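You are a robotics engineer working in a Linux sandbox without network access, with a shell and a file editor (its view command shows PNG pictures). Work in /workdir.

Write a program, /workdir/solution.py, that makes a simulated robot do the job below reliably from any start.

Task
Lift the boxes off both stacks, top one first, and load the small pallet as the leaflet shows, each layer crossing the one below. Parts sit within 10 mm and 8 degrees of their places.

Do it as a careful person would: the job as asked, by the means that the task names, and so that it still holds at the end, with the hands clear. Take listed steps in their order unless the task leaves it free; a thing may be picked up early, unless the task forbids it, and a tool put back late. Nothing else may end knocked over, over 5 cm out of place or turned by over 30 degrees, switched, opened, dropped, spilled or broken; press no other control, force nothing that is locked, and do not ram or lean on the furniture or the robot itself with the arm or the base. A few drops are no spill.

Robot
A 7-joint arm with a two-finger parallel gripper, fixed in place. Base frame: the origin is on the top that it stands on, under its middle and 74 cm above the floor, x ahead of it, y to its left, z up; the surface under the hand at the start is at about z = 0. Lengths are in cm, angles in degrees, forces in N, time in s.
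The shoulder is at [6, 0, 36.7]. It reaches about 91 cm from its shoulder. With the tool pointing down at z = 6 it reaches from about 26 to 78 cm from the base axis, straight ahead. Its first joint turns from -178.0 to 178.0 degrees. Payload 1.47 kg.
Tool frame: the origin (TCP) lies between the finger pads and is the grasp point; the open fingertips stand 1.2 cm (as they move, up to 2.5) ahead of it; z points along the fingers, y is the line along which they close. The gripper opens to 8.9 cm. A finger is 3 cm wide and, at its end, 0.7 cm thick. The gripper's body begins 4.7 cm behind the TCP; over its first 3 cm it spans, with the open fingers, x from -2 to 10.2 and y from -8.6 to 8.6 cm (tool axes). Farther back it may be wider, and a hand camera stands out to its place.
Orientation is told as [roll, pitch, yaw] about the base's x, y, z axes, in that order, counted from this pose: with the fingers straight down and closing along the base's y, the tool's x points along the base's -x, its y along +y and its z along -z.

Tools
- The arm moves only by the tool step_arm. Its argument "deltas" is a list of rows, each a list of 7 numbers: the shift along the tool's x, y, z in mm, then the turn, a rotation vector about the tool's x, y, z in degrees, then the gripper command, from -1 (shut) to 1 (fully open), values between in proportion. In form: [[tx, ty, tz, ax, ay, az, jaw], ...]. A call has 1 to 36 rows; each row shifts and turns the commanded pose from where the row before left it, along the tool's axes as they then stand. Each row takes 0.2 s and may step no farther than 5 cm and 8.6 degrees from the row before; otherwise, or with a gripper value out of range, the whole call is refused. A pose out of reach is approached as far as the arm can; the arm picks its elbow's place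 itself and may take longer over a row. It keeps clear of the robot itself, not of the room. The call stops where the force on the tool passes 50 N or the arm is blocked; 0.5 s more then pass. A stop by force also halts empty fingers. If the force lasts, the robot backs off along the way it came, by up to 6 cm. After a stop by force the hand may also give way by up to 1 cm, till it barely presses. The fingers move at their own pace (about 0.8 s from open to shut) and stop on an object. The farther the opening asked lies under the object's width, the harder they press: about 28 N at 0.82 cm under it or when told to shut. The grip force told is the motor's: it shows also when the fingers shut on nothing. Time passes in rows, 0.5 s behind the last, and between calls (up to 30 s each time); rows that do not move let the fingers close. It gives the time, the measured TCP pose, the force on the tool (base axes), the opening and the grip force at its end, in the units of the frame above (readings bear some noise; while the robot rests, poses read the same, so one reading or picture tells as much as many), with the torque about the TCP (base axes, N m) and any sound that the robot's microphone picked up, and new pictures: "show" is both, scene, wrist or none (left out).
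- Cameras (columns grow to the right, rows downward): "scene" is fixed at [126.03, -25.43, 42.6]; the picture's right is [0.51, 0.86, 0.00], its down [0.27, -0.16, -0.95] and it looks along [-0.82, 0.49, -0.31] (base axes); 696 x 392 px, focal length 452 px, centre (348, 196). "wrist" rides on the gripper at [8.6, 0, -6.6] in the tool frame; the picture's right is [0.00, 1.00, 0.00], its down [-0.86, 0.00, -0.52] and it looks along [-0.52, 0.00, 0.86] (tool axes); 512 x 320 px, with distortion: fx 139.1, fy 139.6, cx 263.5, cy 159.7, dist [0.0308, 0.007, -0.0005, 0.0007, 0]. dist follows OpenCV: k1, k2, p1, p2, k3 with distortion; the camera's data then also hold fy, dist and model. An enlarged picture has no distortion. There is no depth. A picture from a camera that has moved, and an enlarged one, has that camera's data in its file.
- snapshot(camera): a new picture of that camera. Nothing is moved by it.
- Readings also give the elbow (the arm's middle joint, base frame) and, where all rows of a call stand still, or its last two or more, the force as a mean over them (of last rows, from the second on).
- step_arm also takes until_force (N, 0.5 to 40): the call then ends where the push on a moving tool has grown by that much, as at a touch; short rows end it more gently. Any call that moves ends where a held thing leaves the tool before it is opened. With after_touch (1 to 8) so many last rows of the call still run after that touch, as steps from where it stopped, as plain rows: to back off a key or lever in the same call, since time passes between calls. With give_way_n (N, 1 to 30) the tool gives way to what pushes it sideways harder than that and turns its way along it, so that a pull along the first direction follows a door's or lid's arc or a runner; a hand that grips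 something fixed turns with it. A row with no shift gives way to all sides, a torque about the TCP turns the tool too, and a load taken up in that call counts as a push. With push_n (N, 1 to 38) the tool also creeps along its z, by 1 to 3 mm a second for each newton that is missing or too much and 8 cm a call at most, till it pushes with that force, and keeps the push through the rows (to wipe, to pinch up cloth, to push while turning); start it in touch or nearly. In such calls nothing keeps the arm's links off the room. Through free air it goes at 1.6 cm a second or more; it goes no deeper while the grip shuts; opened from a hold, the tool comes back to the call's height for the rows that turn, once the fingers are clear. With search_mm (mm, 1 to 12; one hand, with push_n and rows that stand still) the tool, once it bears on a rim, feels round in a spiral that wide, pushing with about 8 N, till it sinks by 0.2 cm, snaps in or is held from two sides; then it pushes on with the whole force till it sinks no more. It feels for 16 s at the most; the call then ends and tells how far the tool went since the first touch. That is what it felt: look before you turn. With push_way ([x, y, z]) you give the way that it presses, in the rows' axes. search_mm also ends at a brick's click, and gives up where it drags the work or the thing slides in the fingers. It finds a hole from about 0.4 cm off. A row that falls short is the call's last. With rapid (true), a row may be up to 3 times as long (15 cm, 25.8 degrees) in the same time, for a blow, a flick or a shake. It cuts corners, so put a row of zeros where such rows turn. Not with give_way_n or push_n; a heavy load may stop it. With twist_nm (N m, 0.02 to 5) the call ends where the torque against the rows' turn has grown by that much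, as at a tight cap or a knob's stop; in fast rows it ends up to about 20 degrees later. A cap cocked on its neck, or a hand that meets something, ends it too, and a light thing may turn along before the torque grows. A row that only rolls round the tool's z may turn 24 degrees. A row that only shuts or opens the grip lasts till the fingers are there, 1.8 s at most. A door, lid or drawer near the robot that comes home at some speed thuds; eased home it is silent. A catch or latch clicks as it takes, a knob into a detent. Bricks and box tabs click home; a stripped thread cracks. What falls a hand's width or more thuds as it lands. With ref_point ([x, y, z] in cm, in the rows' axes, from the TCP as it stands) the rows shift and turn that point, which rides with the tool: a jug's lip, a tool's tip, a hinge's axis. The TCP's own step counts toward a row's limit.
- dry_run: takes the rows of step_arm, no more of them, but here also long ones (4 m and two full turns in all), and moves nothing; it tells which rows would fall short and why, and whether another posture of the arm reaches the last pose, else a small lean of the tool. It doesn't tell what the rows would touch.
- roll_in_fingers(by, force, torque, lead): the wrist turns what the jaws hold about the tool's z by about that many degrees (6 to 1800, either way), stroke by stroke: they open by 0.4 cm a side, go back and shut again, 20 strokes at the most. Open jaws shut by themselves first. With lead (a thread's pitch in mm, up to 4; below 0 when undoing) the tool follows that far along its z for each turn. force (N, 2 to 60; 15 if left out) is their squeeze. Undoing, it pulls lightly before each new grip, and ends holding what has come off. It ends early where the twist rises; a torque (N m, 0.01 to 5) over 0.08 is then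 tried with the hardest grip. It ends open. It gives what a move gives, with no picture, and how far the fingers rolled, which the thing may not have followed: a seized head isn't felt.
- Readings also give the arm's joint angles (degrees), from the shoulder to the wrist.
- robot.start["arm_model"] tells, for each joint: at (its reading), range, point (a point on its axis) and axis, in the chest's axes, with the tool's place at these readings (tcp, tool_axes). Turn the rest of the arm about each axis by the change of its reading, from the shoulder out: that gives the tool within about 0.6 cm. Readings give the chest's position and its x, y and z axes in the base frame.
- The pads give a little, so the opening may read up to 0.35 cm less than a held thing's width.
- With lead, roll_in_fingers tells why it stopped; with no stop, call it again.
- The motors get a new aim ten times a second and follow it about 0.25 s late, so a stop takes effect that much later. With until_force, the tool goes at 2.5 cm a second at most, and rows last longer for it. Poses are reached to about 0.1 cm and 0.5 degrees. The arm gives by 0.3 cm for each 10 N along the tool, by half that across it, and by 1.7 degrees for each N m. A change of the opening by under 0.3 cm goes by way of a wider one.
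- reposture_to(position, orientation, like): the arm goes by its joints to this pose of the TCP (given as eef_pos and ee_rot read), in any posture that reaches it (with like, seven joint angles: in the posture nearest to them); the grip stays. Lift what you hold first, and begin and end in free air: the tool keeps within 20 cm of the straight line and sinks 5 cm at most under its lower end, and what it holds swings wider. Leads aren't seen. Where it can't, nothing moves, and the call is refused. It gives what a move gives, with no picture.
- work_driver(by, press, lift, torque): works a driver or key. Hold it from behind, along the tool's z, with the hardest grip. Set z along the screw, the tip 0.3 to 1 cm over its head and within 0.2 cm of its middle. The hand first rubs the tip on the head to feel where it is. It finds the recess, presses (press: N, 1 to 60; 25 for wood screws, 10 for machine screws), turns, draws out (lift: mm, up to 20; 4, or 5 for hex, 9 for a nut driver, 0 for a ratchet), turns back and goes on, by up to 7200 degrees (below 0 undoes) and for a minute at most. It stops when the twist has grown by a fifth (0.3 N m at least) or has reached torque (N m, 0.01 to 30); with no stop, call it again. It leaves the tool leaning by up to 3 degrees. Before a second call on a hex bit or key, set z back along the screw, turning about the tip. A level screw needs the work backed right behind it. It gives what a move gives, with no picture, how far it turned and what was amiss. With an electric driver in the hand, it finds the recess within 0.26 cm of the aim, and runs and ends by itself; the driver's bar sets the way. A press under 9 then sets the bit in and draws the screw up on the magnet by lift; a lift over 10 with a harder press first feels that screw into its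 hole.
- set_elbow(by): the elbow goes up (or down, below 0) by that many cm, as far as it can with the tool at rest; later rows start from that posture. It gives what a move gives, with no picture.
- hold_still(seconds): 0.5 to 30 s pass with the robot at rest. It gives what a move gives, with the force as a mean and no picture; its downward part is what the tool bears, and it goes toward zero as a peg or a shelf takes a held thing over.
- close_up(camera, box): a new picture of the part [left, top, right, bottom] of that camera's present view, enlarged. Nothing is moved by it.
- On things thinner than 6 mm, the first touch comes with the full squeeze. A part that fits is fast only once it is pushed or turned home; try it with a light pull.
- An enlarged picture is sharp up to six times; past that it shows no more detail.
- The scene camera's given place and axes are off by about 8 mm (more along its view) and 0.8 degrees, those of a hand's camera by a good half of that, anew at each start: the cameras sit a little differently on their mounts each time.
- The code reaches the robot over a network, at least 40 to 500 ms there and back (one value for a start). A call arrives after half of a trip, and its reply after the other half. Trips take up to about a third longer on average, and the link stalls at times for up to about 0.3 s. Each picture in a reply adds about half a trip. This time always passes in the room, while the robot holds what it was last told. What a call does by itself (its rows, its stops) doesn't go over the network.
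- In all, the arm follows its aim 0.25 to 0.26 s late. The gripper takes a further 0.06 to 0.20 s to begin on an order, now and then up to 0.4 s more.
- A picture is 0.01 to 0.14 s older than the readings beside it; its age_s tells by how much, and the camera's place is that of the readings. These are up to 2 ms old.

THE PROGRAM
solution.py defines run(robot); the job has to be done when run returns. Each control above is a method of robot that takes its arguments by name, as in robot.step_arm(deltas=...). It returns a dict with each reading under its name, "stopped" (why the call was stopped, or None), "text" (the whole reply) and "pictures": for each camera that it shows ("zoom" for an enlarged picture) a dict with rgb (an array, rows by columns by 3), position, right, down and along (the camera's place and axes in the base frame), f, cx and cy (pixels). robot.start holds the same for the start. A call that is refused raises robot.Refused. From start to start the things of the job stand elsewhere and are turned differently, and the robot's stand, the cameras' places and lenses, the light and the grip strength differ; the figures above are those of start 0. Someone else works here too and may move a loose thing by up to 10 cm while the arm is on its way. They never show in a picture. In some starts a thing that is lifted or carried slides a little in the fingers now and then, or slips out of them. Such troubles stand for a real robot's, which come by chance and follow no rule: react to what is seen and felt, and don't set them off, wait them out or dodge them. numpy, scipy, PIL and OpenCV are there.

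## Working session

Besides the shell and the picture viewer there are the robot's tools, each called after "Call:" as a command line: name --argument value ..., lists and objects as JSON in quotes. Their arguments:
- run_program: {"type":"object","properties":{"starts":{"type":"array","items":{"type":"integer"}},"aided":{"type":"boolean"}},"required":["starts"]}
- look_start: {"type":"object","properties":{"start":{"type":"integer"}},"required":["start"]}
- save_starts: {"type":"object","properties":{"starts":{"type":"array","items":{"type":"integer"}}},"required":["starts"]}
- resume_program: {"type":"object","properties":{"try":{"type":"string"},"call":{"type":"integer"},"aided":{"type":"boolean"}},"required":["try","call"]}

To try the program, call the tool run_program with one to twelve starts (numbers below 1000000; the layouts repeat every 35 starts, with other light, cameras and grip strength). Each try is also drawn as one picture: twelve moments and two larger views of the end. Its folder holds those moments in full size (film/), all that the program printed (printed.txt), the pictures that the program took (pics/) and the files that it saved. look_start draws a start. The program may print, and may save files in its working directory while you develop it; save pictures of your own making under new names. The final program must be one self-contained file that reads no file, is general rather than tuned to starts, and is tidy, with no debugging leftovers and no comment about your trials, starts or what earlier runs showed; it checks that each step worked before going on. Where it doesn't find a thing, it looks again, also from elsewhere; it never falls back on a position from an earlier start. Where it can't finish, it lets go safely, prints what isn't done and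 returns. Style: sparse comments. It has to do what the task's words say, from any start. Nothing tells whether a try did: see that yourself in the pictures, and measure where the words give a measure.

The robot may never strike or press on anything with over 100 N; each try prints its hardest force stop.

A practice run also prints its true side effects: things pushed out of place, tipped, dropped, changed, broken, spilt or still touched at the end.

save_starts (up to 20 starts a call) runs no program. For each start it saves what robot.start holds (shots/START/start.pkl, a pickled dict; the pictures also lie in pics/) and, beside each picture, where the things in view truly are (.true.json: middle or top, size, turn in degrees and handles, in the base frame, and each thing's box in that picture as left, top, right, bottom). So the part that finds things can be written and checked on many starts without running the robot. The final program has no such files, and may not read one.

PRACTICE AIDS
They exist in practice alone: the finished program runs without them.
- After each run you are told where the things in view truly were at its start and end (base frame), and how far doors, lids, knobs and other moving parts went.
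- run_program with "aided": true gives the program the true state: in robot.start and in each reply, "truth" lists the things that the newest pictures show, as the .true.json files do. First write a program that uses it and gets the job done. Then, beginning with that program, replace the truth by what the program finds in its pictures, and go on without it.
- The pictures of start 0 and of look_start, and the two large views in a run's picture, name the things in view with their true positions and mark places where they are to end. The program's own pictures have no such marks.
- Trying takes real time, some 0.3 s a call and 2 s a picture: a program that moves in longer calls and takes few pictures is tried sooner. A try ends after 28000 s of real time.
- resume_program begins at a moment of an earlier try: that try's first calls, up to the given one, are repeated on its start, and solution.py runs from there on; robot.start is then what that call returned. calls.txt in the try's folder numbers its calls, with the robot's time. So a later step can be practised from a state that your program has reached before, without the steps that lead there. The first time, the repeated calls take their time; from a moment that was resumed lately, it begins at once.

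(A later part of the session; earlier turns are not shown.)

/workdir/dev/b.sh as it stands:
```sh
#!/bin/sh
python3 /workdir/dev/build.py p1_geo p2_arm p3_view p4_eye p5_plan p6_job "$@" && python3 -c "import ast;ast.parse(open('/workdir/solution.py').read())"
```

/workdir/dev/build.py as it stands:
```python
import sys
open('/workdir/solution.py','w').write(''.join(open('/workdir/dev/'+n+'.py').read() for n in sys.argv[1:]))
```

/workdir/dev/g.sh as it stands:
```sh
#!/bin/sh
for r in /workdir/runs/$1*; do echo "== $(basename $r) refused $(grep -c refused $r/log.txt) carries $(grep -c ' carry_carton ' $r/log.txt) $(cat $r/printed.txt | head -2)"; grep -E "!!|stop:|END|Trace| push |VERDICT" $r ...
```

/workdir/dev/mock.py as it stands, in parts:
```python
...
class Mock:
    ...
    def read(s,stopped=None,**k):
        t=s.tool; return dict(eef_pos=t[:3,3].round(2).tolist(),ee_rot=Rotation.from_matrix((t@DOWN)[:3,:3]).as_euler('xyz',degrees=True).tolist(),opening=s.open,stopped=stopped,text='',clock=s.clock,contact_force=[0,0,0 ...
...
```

Call:
run_program --starts '[363,364,366,367,368,369,370,371,372,373]' --aided true

```text
start 363: the program ran to its end; ended at 629 s after 349 calls; force stops 0; side effects: none; picture: runs/035_start363/film.png
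truly, at the start (base frame, cm): wide flat box middle [29.6, -6.3, 16.9], turned 47.0 degrees; brown gearbox box middle [26.3, -9.6, 12.0], turned 136.0 degrees; brown gearbox box middle [32.9, -3.0, 12.0], turned 135.0 degrees; brown gearbox box middle [66.9, 23.6, 12.0], turned -104.0 degrees; brown gearbox box middle [76.8, 38.0, 12.0], turned 15.0 degrees; white coupling box middle [26.1, -9.6, 7.2], turned 136.0 degrees; white coupling box middle [32.7, -2.8, 7.2], turned 136.0 degrees; white coupling box middle [66.9, 23.3, 7.2], turned -104.0 degrees; white coupling box middle [76.7, 37.9, 7.2], turned 15.0 degrees; green filter box middle [26.3, -9.7, 2.4], turned 135.0 degrees; green filter box middle [33.1, -2.9, 2.4], turned 135.0 degrees; green filter box middle [66.8, 23.3, 2.4], turned -104.0 degrees; green filter box middle [76.5, 37.9, 2.4], turned 16.0 degrees
truly, at the end (base frame, cm): wide flat box middle [42.3, 17.1, 5.6], turned 45.0 degrees; brown gearbox box middle [35.5, 19.3, 10.4], turned -135.0 degrees; brown gearbox box middle [45.0, 24.0, 10.4], turned 135.0 degrees; brown gearbox box middle [49.6, 14.5, 10.4], turned -135.0 degrees; brown gearbox box middle [40.1, 9.9, 10.4], turned -45.0 degrees; white coupling box middle [40.0, 23.9, 15.2], turned 45.0 degrees; white coupling box middle [49.1, 19.9, 15.2], turned 135.0 degrees; white coupling box middle [45.3, 10.1, 15.2], turned -135.0 degrees; white coupling box middle [35.7, 14.2, 15.2], turned -45.0 degrees; green filter box middle [44.8, 24.1, 20.0], turned 134.0 degrees; green filter box middle [39.7, 10.2, 20.0], turned 135.0 degrees; green filter box middle [49.5, 14.5, 20.0], turned -135.0 degrees; green filter box middle [35.5, 19.5, 20.0], turned 45.0 degrees; small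 pallet middle [42.5, 16.9, 1.6], turned 45.0 degrees

start 364: the program ran to its end; ended at 533 s after 295 calls; force stops 0; side effects: none; picture: runs/035_start364/film.png
truly, at the start (base frame, cm): wide flat box middle [24.0, -16.4, 16.9], turned 10.0 degrees; brown gearbox box middle [19.4, -17.1, 12.0], turned 100.0 degrees; brown gearbox box middle [28.6, -15.6, 12.0], turned 99.0 degrees; brown gearbox box middle [54.9, 20.3, 12.0], turned 102.0 degrees; brown gearbox box middle [67.7, 11.0, 12.0], turned 117.0 degrees; white coupling box middle [19.3, -17.0, 7.2], turned 100.0 degrees; white coupling box middle [28.6, -15.4, 7.2], turned 100.0 degrees; white coupling box middle [54.7, 20.6, 7.2], turned 102.0 degrees; white coupling box middle [67.8, 10.9, 7.2], turned 116.0 degrees; green filter box middle [19.3, -17.2, 2.4], turned 99.0 degrees; green filter box middle [28.8, -15.7, 2.4], turned 98.0 degrees; green filter box middle [54.8, 20.6, 2.4], turned 103.0 degrees; green filter box middle [67.9, 10.7, 2.4], turned 118.0 degrees; small pallet middle [42.4, 2.8, 1.6], turned 45.0 degrees
truly, at the end (base frame, cm): wide flat box middle [42.6, 2.7, 5.6], turned 44.0 degrees; brown gearbox box middle [39.8, -4.3, 10.4], turned 134.0 degrees; brown gearbox box middle [35.4, 5.4, 10.4], turned -135.0 degrees; brown gearbox box middle [49.4, 0.3, 10.4], turned 45.0 degrees; brown gearbox box middle [45.0, 9.8, 10.4], turned 135.0 degrees; white coupling box middle [35.4, 0.3, 15.2], turned 135.0 degrees; white coupling box middle [39.7, 9.7, 15.2], turned -135.0 degrees; white coupling box middle [45.0, -4.1, 15.2], turned 45.0 degrees; white coupling box middle [49.0, 5.7, 15.2], turned 135.0 degrees; green filter box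 middle [39.7, -4.0, 20.0], turned 135.0 degrees; green filter box middle [35.5, 5.5, 20.0], turned -135.0 degrees; green filter box middle [49.3, 0.2, 20.0], turned 45.0 degrees; green filter box middle [45.0, 9.7, 20.0], turned 135.0 degrees; small pallet middle [42.5, 2.7, 1.6], turned 45.0 degrees

start 366: the program ran to its end; ended at 508 s after 319 calls; force stops 0; side effects: none; picture: runs/035_start366/film.png
truly, at the start (base frame, cm): wide flat box middle [31.0, 15.7, 16.9], turned 101.0 degrees; brown gearbox box middle [31.8, 11.1, 12.0], turned -169.0 degrees; brown gearbox box middle [30.2, 20.3, 12.0], turned -170.0 degrees; brown gearbox box middle [14.8, 55.8, 12.0], turned -31.0 degrees; brown gearbox box middle [29.8, 73.8, 12.0], turned -34.0 degrees; white coupling box middle [31.7, 11.0, 7.2], turned -169.0 degrees; white coupling box middle [29.9, 20.3, 7.2], turned -169.0 degrees; white coupling box middle [15.1, 55.8, 7.2], turned -32.0 degrees; white coupling box middle [29.6, 73.8, 7.2], turned -35.0 degrees; green filter box middle [31.8, 11.0, 2.4], turned -170.0 degrees; green filter box middle [30.3, 20.5, 2.4], turned -171.0 degrees; green filter box middle [15.1, 55.7, 2.4], turned -31.0 degrees; green filter box middle [29.5, 74.0, 2.4], turned -33.0 degrees; small pallet middle [23.0, 37.0, 1.6], turned 90.0 degrees
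truly, at the end (base frame, cm): wide flat box middle [22.7, 37.0, 5.6], turned 180.0 degrees; brown gearbox box middle [16.3, 33.7, 10.4], turned -90.0 degrees; brown gearbox box middle [26.0, 30.4, 10.4], turned -180.0 degrees; brown gearbox box middle [29.9, 39.8, 10.4], turned -90.0 degrees; brown gearbox box middle [19.6, 43.9, 10.4], turned 1.0 degrees; white coupling box middle [16.3, 40.0, 15.2], turned -90.0 degrees; white coupling box middle [26.1, 44.0, 15.2], turned 0.0 degrees; white coupling box middle [29.9, 34.1, 15.2], turned -89.0 degrees; green filter box middle [29.9, 40.2, 20.0], turned 90.0 degrees; green filter box middle [26.0, 30.4, 20.0], turned 180.0 degrees; green filter box middle [16.3, 34.0, 20.0], turned -90.0 degrees; green filter box middle [19.8, 43.8, 20.0], turned 0.0 degrees; small pallet middle [23.1, 37.0, 1.6], turned 90.0 degrees

start 367: the program ran to its end; ended at 588 s after 323 calls; force stops 0; side effects: none; picture: runs/035_start367/film.png
truly, at the start (base frame, cm): wide flat box middle [29.3, 17.8, 16.9], turned -27.0 degrees; brown gearbox box middle [25.2, 20.1, 12.0], turned 62.0 degrees; brown gearbox box middle [33.5, 15.6, 12.0], turned 61.0 degrees; brown gearbox box middle [86.0, -3.6, 12.0], turned 151.0 degrees; brown gearbox box middle [73.9, 15.2, 12.0], turned -126.0 degrees; white coupling box middle [25.2, 20.3, 7.2], turned 62.0 degrees; white coupling box middle [33.6, 15.8, 7.2], turned 62.0 degrees; white coupling box middle [85.7, -3.5, 7.2], turned 151.0 degrees; white coupling box middle [73.9, 15.4, 7.2], turned -127.0 degrees; green filter box middle [25.2, 20.1, 2.4], turned 61.0 degrees; green filter box middle [33.5, 15.4, 2.4], turned 61.0 degrees; green filter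 box middle [85.7, -3.5, 2.4], turned 151.0 degrees; green filter box middle [74.1, 15.6, 2.4], turned -125.0 degrees; small pallet middle [52.0, 12.0, 1.6], turned 0.0 degrees
truly, at the end (base frame, cm): wide flat box middle [52.1, 12.4, 5.6], turned 0.0 degrees; brown gearbox box middle [49.1, 18.8, 10.4], turned 0.0 degrees; brown gearbox box middle [55.2, 5.3, 10.4], turned 0.0 degrees; brown gearbox box middle [45.3, 8.9, 10.4], turned 90.0 degrees; brown gearbox box middle [58.7, 15.1, 10.4], turned -90.0 degrees; white coupling box middle [49.1, 5.3, 15.2], turned 0.0 degrees; white coupling box middle [55.1, 18.8, 15.2], turned 0.0 degrees; white coupling box middle [45.3, 14.9, 15.2], turned 90.0 degrees; white coupling box middle [58.8, 9.1, 15.2], turned -90.0 degrees; green filter box middle [45.3, 9.0, 20.0], turned 90.0 degrees; green filter box middle [55.0, 5.4, 20.0], turned 0.0 degrees; green filter box middle [49.2, 18.7, 20.0], turned -180.0 degrees; green filter box middle [58.9, 15.0, 20.0], turned -90.0 degrees; small pallet middle [52.0, 12.1, 1.6], turned 0.0 degrees

start 368: the program ran to its end; ended at 614 s after 321 calls; force stops 0; side effects: none; picture: runs/035_start368/film.png
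truly, at the start (base frame, cm): wide flat box middle [11.3, -32.8, 16.9], turned 12.0 degrees; brown gearbox box middle [6.7, -33.7, 12.0], turned 102.0 degrees; brown gearbox box middle [15.9, -31.9, 12.0], turned 101.0 degrees; brown gearbox box middle [48.2, -32.1, 12.0], turned -81.0 degrees; brown gearbox box middle [66.5, -42.0, 12.0], turned -118.0 degrees; white coupling box middle [6.6, -33.6, 7.2], turned 102.0 degrees; white coupling box middle [15.9, -31.7, 7.2], turned 102.0 degrees; white coupling box middle [48.3, -32.4, 7.2], turned -81.0 degrees; white coupling box middle [66.5, -41.8, 7.2], turned -119.0 degrees; green filter box middle [6.6, -33.7, 2.4], turned 101.0 degrees; green filter box middle [16.1, -32.0, 2.4], turned 100.0 degrees; green filter box middle [48.3, -32.4, 2.4], turned -81.0 degrees; green filter box middle [66.7, -41.7, 2.4], turned -117.0 degrees
truly, at the end (base frame, cm): wide flat box middle [31.8, -27.6, 5.6], turned 90.0 degrees; brown gearbox box middle [38.7, -24.9, 10.4], turned 90.0 degrees; brown gearbox box middle [28.8, -21.4, 10.4], turned -180.0 degrees; brown gearbox box middle [25.2, -31.0, 10.4], turned -90.0 degrees; brown gearbox box middle [35.0, -34.8, 10.4], turned -180.0 degrees; white coupling box middle [35.0, -21.3, 15.2], turned -180.0 degrees; white coupling box middle [29.0, -34.9, 15.2], turned -180.0 degrees; white coupling box middle [25.2, -25.0, 15.2], turned -90.0 degrees; white coupling box middle [38.8, -31.0, 15.2], turned -90.0 degrees; green filter box middle [28.9, -21.3, 20.0], turned 180.0 degrees; green filter box middle [35.0, -34.9, 20.0], turned 180.0 degrees; green filter box middle [25.2, -31.1, 20.0], turned -90.0 degrees; green filter box middle [38.8, -24.8, 20.0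], turned -90.0 degrees; small pallet middle [32.0, -28.1, 1.6], turned 0.0 degrees

start 369: the program ran to its end; ended at 532 s after 331 calls; force stops 0; side effects: none; picture: runs/035_start369/film.png
truly, at the start (base frame, cm): wide flat box middle [25.7, 14.0, 16.9], turned -32.0 degrees; brown gearbox box middle [29.6, 11.5, 12.0], turned 56.0 degrees; brown gearbox box middle [72.0, 20.9, 12.0], turned -177.0 degrees; brown gearbox box middle [77.2, 6.5, 12.0], turned 46.0 degrees; white coupling box middle [21.8, 16.8, 7.2], turned 58.0 degrees; white coupling box middle [29.8, 11.7, 7.2], turned 58.0 degrees; white coupling box middle [71.8, 20.8, 7.2], turned -178.0 degrees; white coupling box middle [77.2, 6.3, 7.2], turned 45.0 degrees; green filter box middle [21.7, 16.6, 2.4], turned 57.0 degrees; green filter box middle [29.7, 11.3, 2.4], turned 56.0 degrees; green filter box middle [71.7, 20.9, 2.4], turned -177.0 degrees; green filter box middle [77.0, 6.2, 2.4], turned 47.0 degrees
truly, at the end (base frame, cm): wide flat box middle [52.2, 12.3, 5.6], turned -90.0 degrees; brown gearbox box middle [55.3, 5.4, 10.4], turned 1.0 degrees; brown gearbox box middle [45.4, 9.0, 10.4], turned -89.0 degrees; brown gearbox box middle [48.8, 18.8, 10.4], turned -179.0 degrees; brown gearbox box middle [59.0, 15.0, 10.4], turned 91.0 degrees; white coupling box middle [58.8, 9.0, 15.2], turned 90.0 degrees; white coupling box middle [48.9, 5.3, 15.2], turned 0.0 degrees; white coupling box middle [54.8, 18.9, 15.2], turned -179.0 degrees; white coupling box middle [45.4, 15.2, 15.2], turned 91.0 degrees; green filter box middle [55.3, 5.4, 20.0], turned -180.0 degrees; green filter box middle [45.4, 8.9, 20.0], turned -89.0 degrees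; green filter box middle [49.0, 18.9, 20.0], turned -180.0 degrees; green filter box middle [58.8, 15.2, 20.0], turned 91.0 degrees; small pallet middle [52.0, 11.8, 1.6], turned 0.0 degrees

start 370: the program ran to its end; ended at 467 s after 293 calls; force stops 0; side effects: none; picture: runs/035_start370/film.png
truly, at the start (base frame, cm): wide flat box middle [31.1, 4.8, 16.9], turned 81.0 degrees; brown gearbox box middle [30.2, 0.3, 12.0], turned 170.0 degrees; brown gearbox box middle [31.9, 9.4, 12.0], turned 169.0 degrees; brown gearbox box middle [24.4, 57.0, 12.0], turned -178.0 degrees; brown gearbox box middle [28.5, 68.7, 12.0], turned 83.0 degrees; white coupling box middle [30.0, 0.2, 7.2], turned 170.0 degrees; white coupling box middle [31.7, 9.5, 7.2], turned 170.0 degrees; white coupling box middle [24.1, 56.9, 7.2], turned -178.0 degrees; white coupling box middle [28.6, 68.5, 7.2], turned 83.0 degrees; green filter box middle [30.2, 0.2, 2.4], turned 169.0 degrees; green filter box middle [32.1, 9.6, 2.4], turned 168.0 degrees; green filter box middle [24.1, 57.0, 2.4], turned -178.0 degrees; green filter box middle [28.5, 68.3, 2.4], turned 84.0 degrees; small pallet middle [28.0, 32.0, 1.6], turned 90.0 degrees
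truly, at the end (base frame, cm): wide flat box middle [28.0, 32.1, 5.6], turned 90.0 degrees; brown gearbox box middle [25.1, 38.8, 10.4], turned -180.0 degrees; brown gearbox box middle [31.0, 25.4, 10.4], turned -180.0 degrees; brown gearbox box middle [34.8, 35.2, 10.4], turned 90.0 degrees; brown gearbox box middle [21.3, 29.0, 10.4], turned 90.0 degrees; white coupling box middle [31.0, 38.8, 15.2], turned -180.0 degrees; white coupling box middle [34.8, 29.1, 15.2], turned 90.0 degrees; white coupling box middle [21.2, 35.2, 15.2], turned 90.0 degrees; green filter box middle [31.1, 25.2, 20.0], turned 180.0 degrees; green filter box middle [21.2, 29.0, 20.0], turned -90.0 degrees; green filter box middle [25.1, 38.9, 20.0], turned -180.0 degrees; green filter box middle [34.9, 35.5, 20.0], turned 90.0 degrees; small pallet middle [28.1, 32.0, 1.6], turned 90.0 degrees

start 371: the program ran to its end; ended at 516 s after 310 calls; force stops 0; side effects: none; picture: runs/035_start371/film.png
truly, at the start (base frame, cm): wide flat box middle [4.7, -34.0, 16.9], turned -20.0 degrees; brown gearbox box middle [0.4, -32.3, 12.0], turned 69.0 degrees; brown gearbox box middle [9.1, -35.7, 12.0], turned 68.0 degrees; brown gearbox box middle [51.1, -39.3, 12.0], turned -164.0 degrees; brown gearbox box middle [65.2, -24.9, 12.0], turned -36.0 degrees; white coupling box middle [0.3, -32.1, 7.2], turned 69.0 degrees; white coupling box middle [9.2, -35.5, 7.2], turned 69.0 degrees; white coupling box middle [50.9, -39.4, 7.2], turned -164.0 degrees; white coupling box middle [65.1, -24.9, 7.2], turned -37.0 degrees; green filter box middle [0.3, -32.3, 2.4], turned 68.0 degrees; green filter box middle [9.2, -35.9, 2.4], turned 68.0 degrees;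 green filter box middle [50.9, -39.4, 2.4], turned -164.0 degrees; green filter box middle [64.9, -24.7, 2.4], turned -35.0 degrees; small pallet middle [32.0, -28.0, 1.6], turned 0.0 degrees
truly, at the end (base frame, cm): wide flat box middle [32.1, -28.2, 5.6], turned 90.0 degrees; brown gearbox box middle [25.4, -31.1, 10.4], turned 90.0 degrees; brown gearbox box middle [38.9, -25.1, 10.4], turned 90.0 degrees; brown gearbox box middle [35.1, -34.7, 10.4], turned 180.0 degrees; brown gearbox box middle [29.1, -21.2, 10.4], turned 0.0 degrees; white coupling box middle [38.9, -31.0, 15.2], turned 90.0 degrees; white coupling box middle [25.3, -25.0, 15.2], turned 90.0 degrees; white coupling box middle [29.0, -34.8, 15.2], turned -180.0 degrees; white coupling box middle [35.1, -21.2, 15.2], turned 0.0 degrees; green filter box middle [25.4, -31.0, 20.0], turned 90.0 degrees; green filter box middle [38.9, -25.0, 20.0], turned 90.0 degrees; green filter box middle [35.1, -34.8, 20.0], turned 180.0 degrees; green filter box middle [29.1, -21.2, 20.0], turned 0.0 degrees; small pallet middle [32.0, -28.1, 1.6], turned 0.0 degrees

start 372: the program ran to its end; ended at 606 s after 360 calls; force stops 0; side effects: none; picture: runs/035_start372/film.png
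truly, at the start (base frame, cm): wide flat box middle [27.1, 19.7, 16.9], turned -35.0 degrees; brown gearbox box middle [72.0, 9.5, 12.0], turned -107.0 degrees; brown gearbox box middle [86.1, 15.8, 12.0], turned -96.0 degrees; white coupling box middle [23.4, 22.7, 7.2], turned 55.0 degrees; white coupling box middle [31.1, 17.2, 7.2], turned 55.0 degrees; white coupling box middle [72.0, 9.2, 7.2], turned -107.0 degrees; white coupling box middle [86.0, 15.9, 7.2], turned -97.0 degrees; green filter box middle [23.3, 22.5, 2.4], turned 54.0 degrees; green filter box middle [31.0, 16.8, 2.4], turned 53.0 degrees; green filter box middle [72.0, 9.2, 2.4], turned -107.0 degrees; green filter box middle [86.1, 16.1, 2.4], turned -95.0 degrees
truly, at the end (base frame, cm): wide flat box middle [52.3, 11.9, 5.6], turned -90.0 degrees; brown gearbox box middle [55.0, 5.0, 10.4], turned 0.0 degrees; brown gearbox box middle [49.2, 18.5, 10.4], turned 0.0 degrees; brown gearbox box middle [58.8, 15.2, 10.4], turned -90.0 degrees; brown gearbox box middle [45.4, 9.0, 10.4], turned -89.0 degrees; white coupling box middle [55.3, 18.4, 15.2], turned 1.0 degrees; white coupling box middle [48.9, 5.0, 15.2], turned 0.0 degrees; white coupling box middle [58.8, 8.9, 15.2], turned -90.0 degrees; white coupling box middle [45.4, 15.2, 15.2], turned -90.0 degrees; green filter box middle [55.0, 5.0, 20.0], turned 0.0 degrees; green filter box middle [49.0, 18.5, 20.0], turned 0.0 degrees; green filter box middle [45.2, 9.1, 20.0], turned -90.0 degrees; green filter box middle [58.8, 15.1, 20.0], turned -90.0 degrees; small pallet middle [52.0, 12.0, 1.6], turned 0.0 degrees

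start 373: the program ran to its end; ended at 526 s after 336 calls; force stops 0; side effects: none; picture: runs/035_start373/film.png
truly, at the start (base frame, cm): wide flat box middle [28.0, 14.7, 16.9], turned 14.0 degrees; brown gearbox box middle [23.4, 13.7, 12.0], turned 104.0 degrees; brown gearbox box middle [32.5, 15.8, 12.0], turned 103.0 degrees; brown gearbox box middle [69.7, 9.2, 12.0], turned 103.0 degrees; brown gearbox box middle [86.1, 11.3, 12.0], turned -120.0 degrees; white coupling box middle [23.3, 13.8, 7.2], turned 104.0 degrees; white coupling box middle [32.5, 16.0, 7.2], turned 104.0 degrees; white coupling box middle [69.6, 9.5, 7.2], turned 103.0 degrees; white coupling box middle [86.1, 11.4, 7.2], turned -121.0 degrees; green filter box middle [23.3, 13.6, 2.4], turned 103.0 degrees; green filter box middle [32.7, 15.7, 2.4], turned 102.0 degrees; green filter box middle [69.6, 9.5, 2.4], turned 103.0 degrees; green filter box middle [86.3, 11.6, 2.4], turned -119.0 degrees
truly, at the end (base frame, cm): wide flat box middle [52.0, 12.1, 5.6], turned -1.0 degrees; brown gearbox box middle [48.9, 18.8, 10.4], turned 0.0 degrees; brown gearbox box middle [55.0, 5.3, 10.4], turned 0.0 degrees; brown gearbox box middle [58.8, 15.2, 10.4], turned 90.0 degrees; brown gearbox box middle [45.3, 9.0, 10.4], turned -90.0 degrees; white coupling box middle [55.1, 18.8, 15.2], turned 180.0 degrees; white coupling box middle [49.1, 5.3, 15.2], turned 0.0 degrees; white coupling box middle [58.8, 9.2, 15.2], turned 90.0 degrees; white coupling box middle [45.2, 15.3, 15.2], turned -89.0 degrees; green filter box middle [55.0, 5.2, 20.0], turned -180.0 degrees; green filter box middle [49.2, 18.8, 20.0], turned 0.0 degrees; green filter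 box middle [45.3, 9.2, 20.0], turned 90.0 degrees; green filter box middle [58.8, 15.1, 20.0], turned -90.0 degrees; small pallet middle [52.0, 11.9, 1.6], turned 0.0 degrees
```

```bash
cd /workdir; sh dev/g.sh 035 170 8 | grep -v END
```

```text
== 035_start363 refused 0 carries 14 
266       stop: stopped in row 4: the held thing left the tool; the commanded pose is  [29.03, -12.4, 21.08] goal [ 28.93 -12.29  21.09] F [0.1, -0.8, 0.9] o 0.01 
266 !! TROUBLE a move ended short (stopped in row 4: the held thing left the tool; the commanded pose is now the measured one) | arm.go(arm.at_height(take, take[2, 3] + h
628 VERDICT pallet [ 0.01 -0.01] w 0.28/0 | b 0.33/0 0.33/0 0.41/0 0.37/0 | w 0.27/0 0.10/0 0.19/0 0.41/0 | g 0.25/0 0.19/0 0.33/0 0.55/1
== 035_start364 refused 0 carries 12 
532 VERDICT pallet [-0.13  0.12] w 0.10/1 | b 0.36/0 0.26/1 0.26/0 0.37/0 | w 0.31/0 0.41/0 0.13/0 0.46/0 | g 0.31/0 0.19/0 0.13/0 0.27/0
== 035_start366 refused 0 carries 13 
507 VERDICT pallet [-0.01  0.04] w 0.40/0 | b 0.41/0 0.04/0 0.22/0 0.64/1 | w 0.19/0 10.38/90 0.18/1 0.38/0 | g 0.19/0 0.04/0 0.33/0 0.41/0
== 035_start367 refused 0 carries 12 
588 VERDICT pallet [ 0.03 -0.07] w 0.32/0 | b 0.08/0 0.29/0 0.33/0 0.11/0 | w 0.19/0 0.15/0 0.18/0 0.19/0 | g 0.13/0 0.19/0 0.11/0 0.28/0
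== 035_start368 refused 12 carries 12 
612 VERDICT pallet [-0.03  0.01] w 0.54/0 | b 0.29/0 0.18/0 0.11/0 0.29/0 | w 0.19/0 0.25/0 0.19/0 0.18/0 | g 0.25/0 0.19/0 0.19/0 0.41/0
== 035_start369 refused 0 carries 15 
532 VERDICT pallet [0.11 0.31] w 0.54/0 | b 0.47/1 0.13/1 0.44/1 0.47/1 | w 0.49/1 0.48/1 0.22/0 0.22/0 | g 0.48/0 0.04/1 0.44/0 0.51/1
== 035_start370 refused 0 carries 12 
467 VERDICT pallet [-0.05  0.06] w 0.14/0 | b 0.19/0 0.04/0 0.29/0 0.19/0 | w 0.39/0 10.32/90 0.08/0 0.18/0 | g 0.29/0 0.19/0 0.60/0 0.29/0
== 035_start371 refused 9 carries 12 
514 VERDICT pallet [0.12 0.13] w 0.14/0 | b 0.28/0 0.08/0 0.18/0 0.29/0 | w 0.33/0 0.19/0 0.11/0 0.28/0 | g 0.28/0 0.04/0 0.19/0 0.33/0
== 035_start372 refused 0 carries 12 
270       stop:  [82.66, 15.77, 10.63] goal [82.63 15.79 11.64] F [0.2, -1.0, -0.3] o 3.5 
605 VERDICT pallet [ 0.   -0.24] w 0.32/0 | b 0.18/0 0.08/1 0.38/0 0.33/0 | w 0.44/1 0.28/0 0.41/0 0.25/0 | g 0.15/0 0.18/0 0.38/0 0.25/0
== 035_start373 refused 0 carries 14 
526 VERDICT pallet [0.03 0.12] w 0.20/1 | b 0.33/0 0.08/0 0.08/0 0.41/0 | w 0.33/0 0.51/1 0.04/0 0.29/0 | g 0.30/0 0.24/0 0.11/0 0.33/0
```

```bash
cd /workdir; sh dev/b.sh; wc -l solution.py; awk 'length>120' solution.py | wc -l; grep -nE "truth|pickle|open\(|DEV|print\(|debug|TODO|aided|trial" solution.py; python3 -m pyflakes solution.py 2>&1 | head; python3 - <<'E'
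import ast,re,collections
s=open('/workdir/solution.py').read(); t=ast.parse(s)
names=[n.name for n in ast.walk(t) if isinstance(n,(ast.FunctionDef,ast.ClassDef))]+[x.id for n in t.body if isinstance(n,ast.Assign) for tg in n.targets for x in ast.walk(tg) if isinstance(x,ast.Name)]+[a.name for n in t.body if isinstance(n,(ast.Import,ast.ImportFrom)) for a in n.names]
print('used once:',[n for n in set(names) if len(re.findall(r'\b'+n+r'\b',s))<2])
E
rm -rf dev/bak2; mkdir dev/bak2; cp dev/p?_*.py dev/bak2/; cp solution.py tmp/solution_run036.py; md5sum solution.py
cat > dev/judge.py <<'E'
"""judge.py < pasted 'truly, at the end' lines: offsets from the leaflet's places."""
import sys,re,numpy as np
for line in sys.stdin:
    if not line.strip(): continue
    name,rest=line.split(' ',1); B=[(k,np.array(eval(p)),float(a)) for k,p,a in re.findall(r'(wide|brown|white|green|small)[a-z ]*?(?:middle )?(\[[^\]]*\]),? (?:turned )?(-?[\d.]+)',rest)]
    _,c,yaw=[b for b in B if b[0]=='small'][0]; R=lambda a:np.array([[np.cos(np.radians(a)),-np.sin(np.radians(a))],[np.sin(np.radians(a)),np.cos(np.radians(a))]]); out=[]; n=0
    for k,p,a in B:
        if k=='small': continue
        n+=1; z={'wide':5.6,'brown':10.4,'white':15.2,'green':20.0}[k]
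        P=[(np.zeros(2),q) for q in(0,90)] if k=='wide' else [(R(q)@[2.925*(1 if k=='white' else -1),6.625],q) for q in(0,90,180,270)]
        out.append(min((np.hypot(np.linalg.norm(R(yaw)@o+c[:2]-p[:2]),p[2]-z)+100*(abs((a-yaw-q+90)%180-90)>45),abs((a-yaw-q+90)%180-90)) for o,q in P))
    print(name,n,'boxes seen, worst %.2f cm, %.0f deg'%(max(o[0] for o in out),max(o[1] for o in out)))
E
```

```text
1609 solution.py
0
1608:        print(f"Stopped: {trouble}. Not done: loading the {', '.join(job.undone)} boxes.")
python3.13: No module named pyflakes
used once: ['numpy']
88792d386e89c6240551973b46668116  solution.py
```

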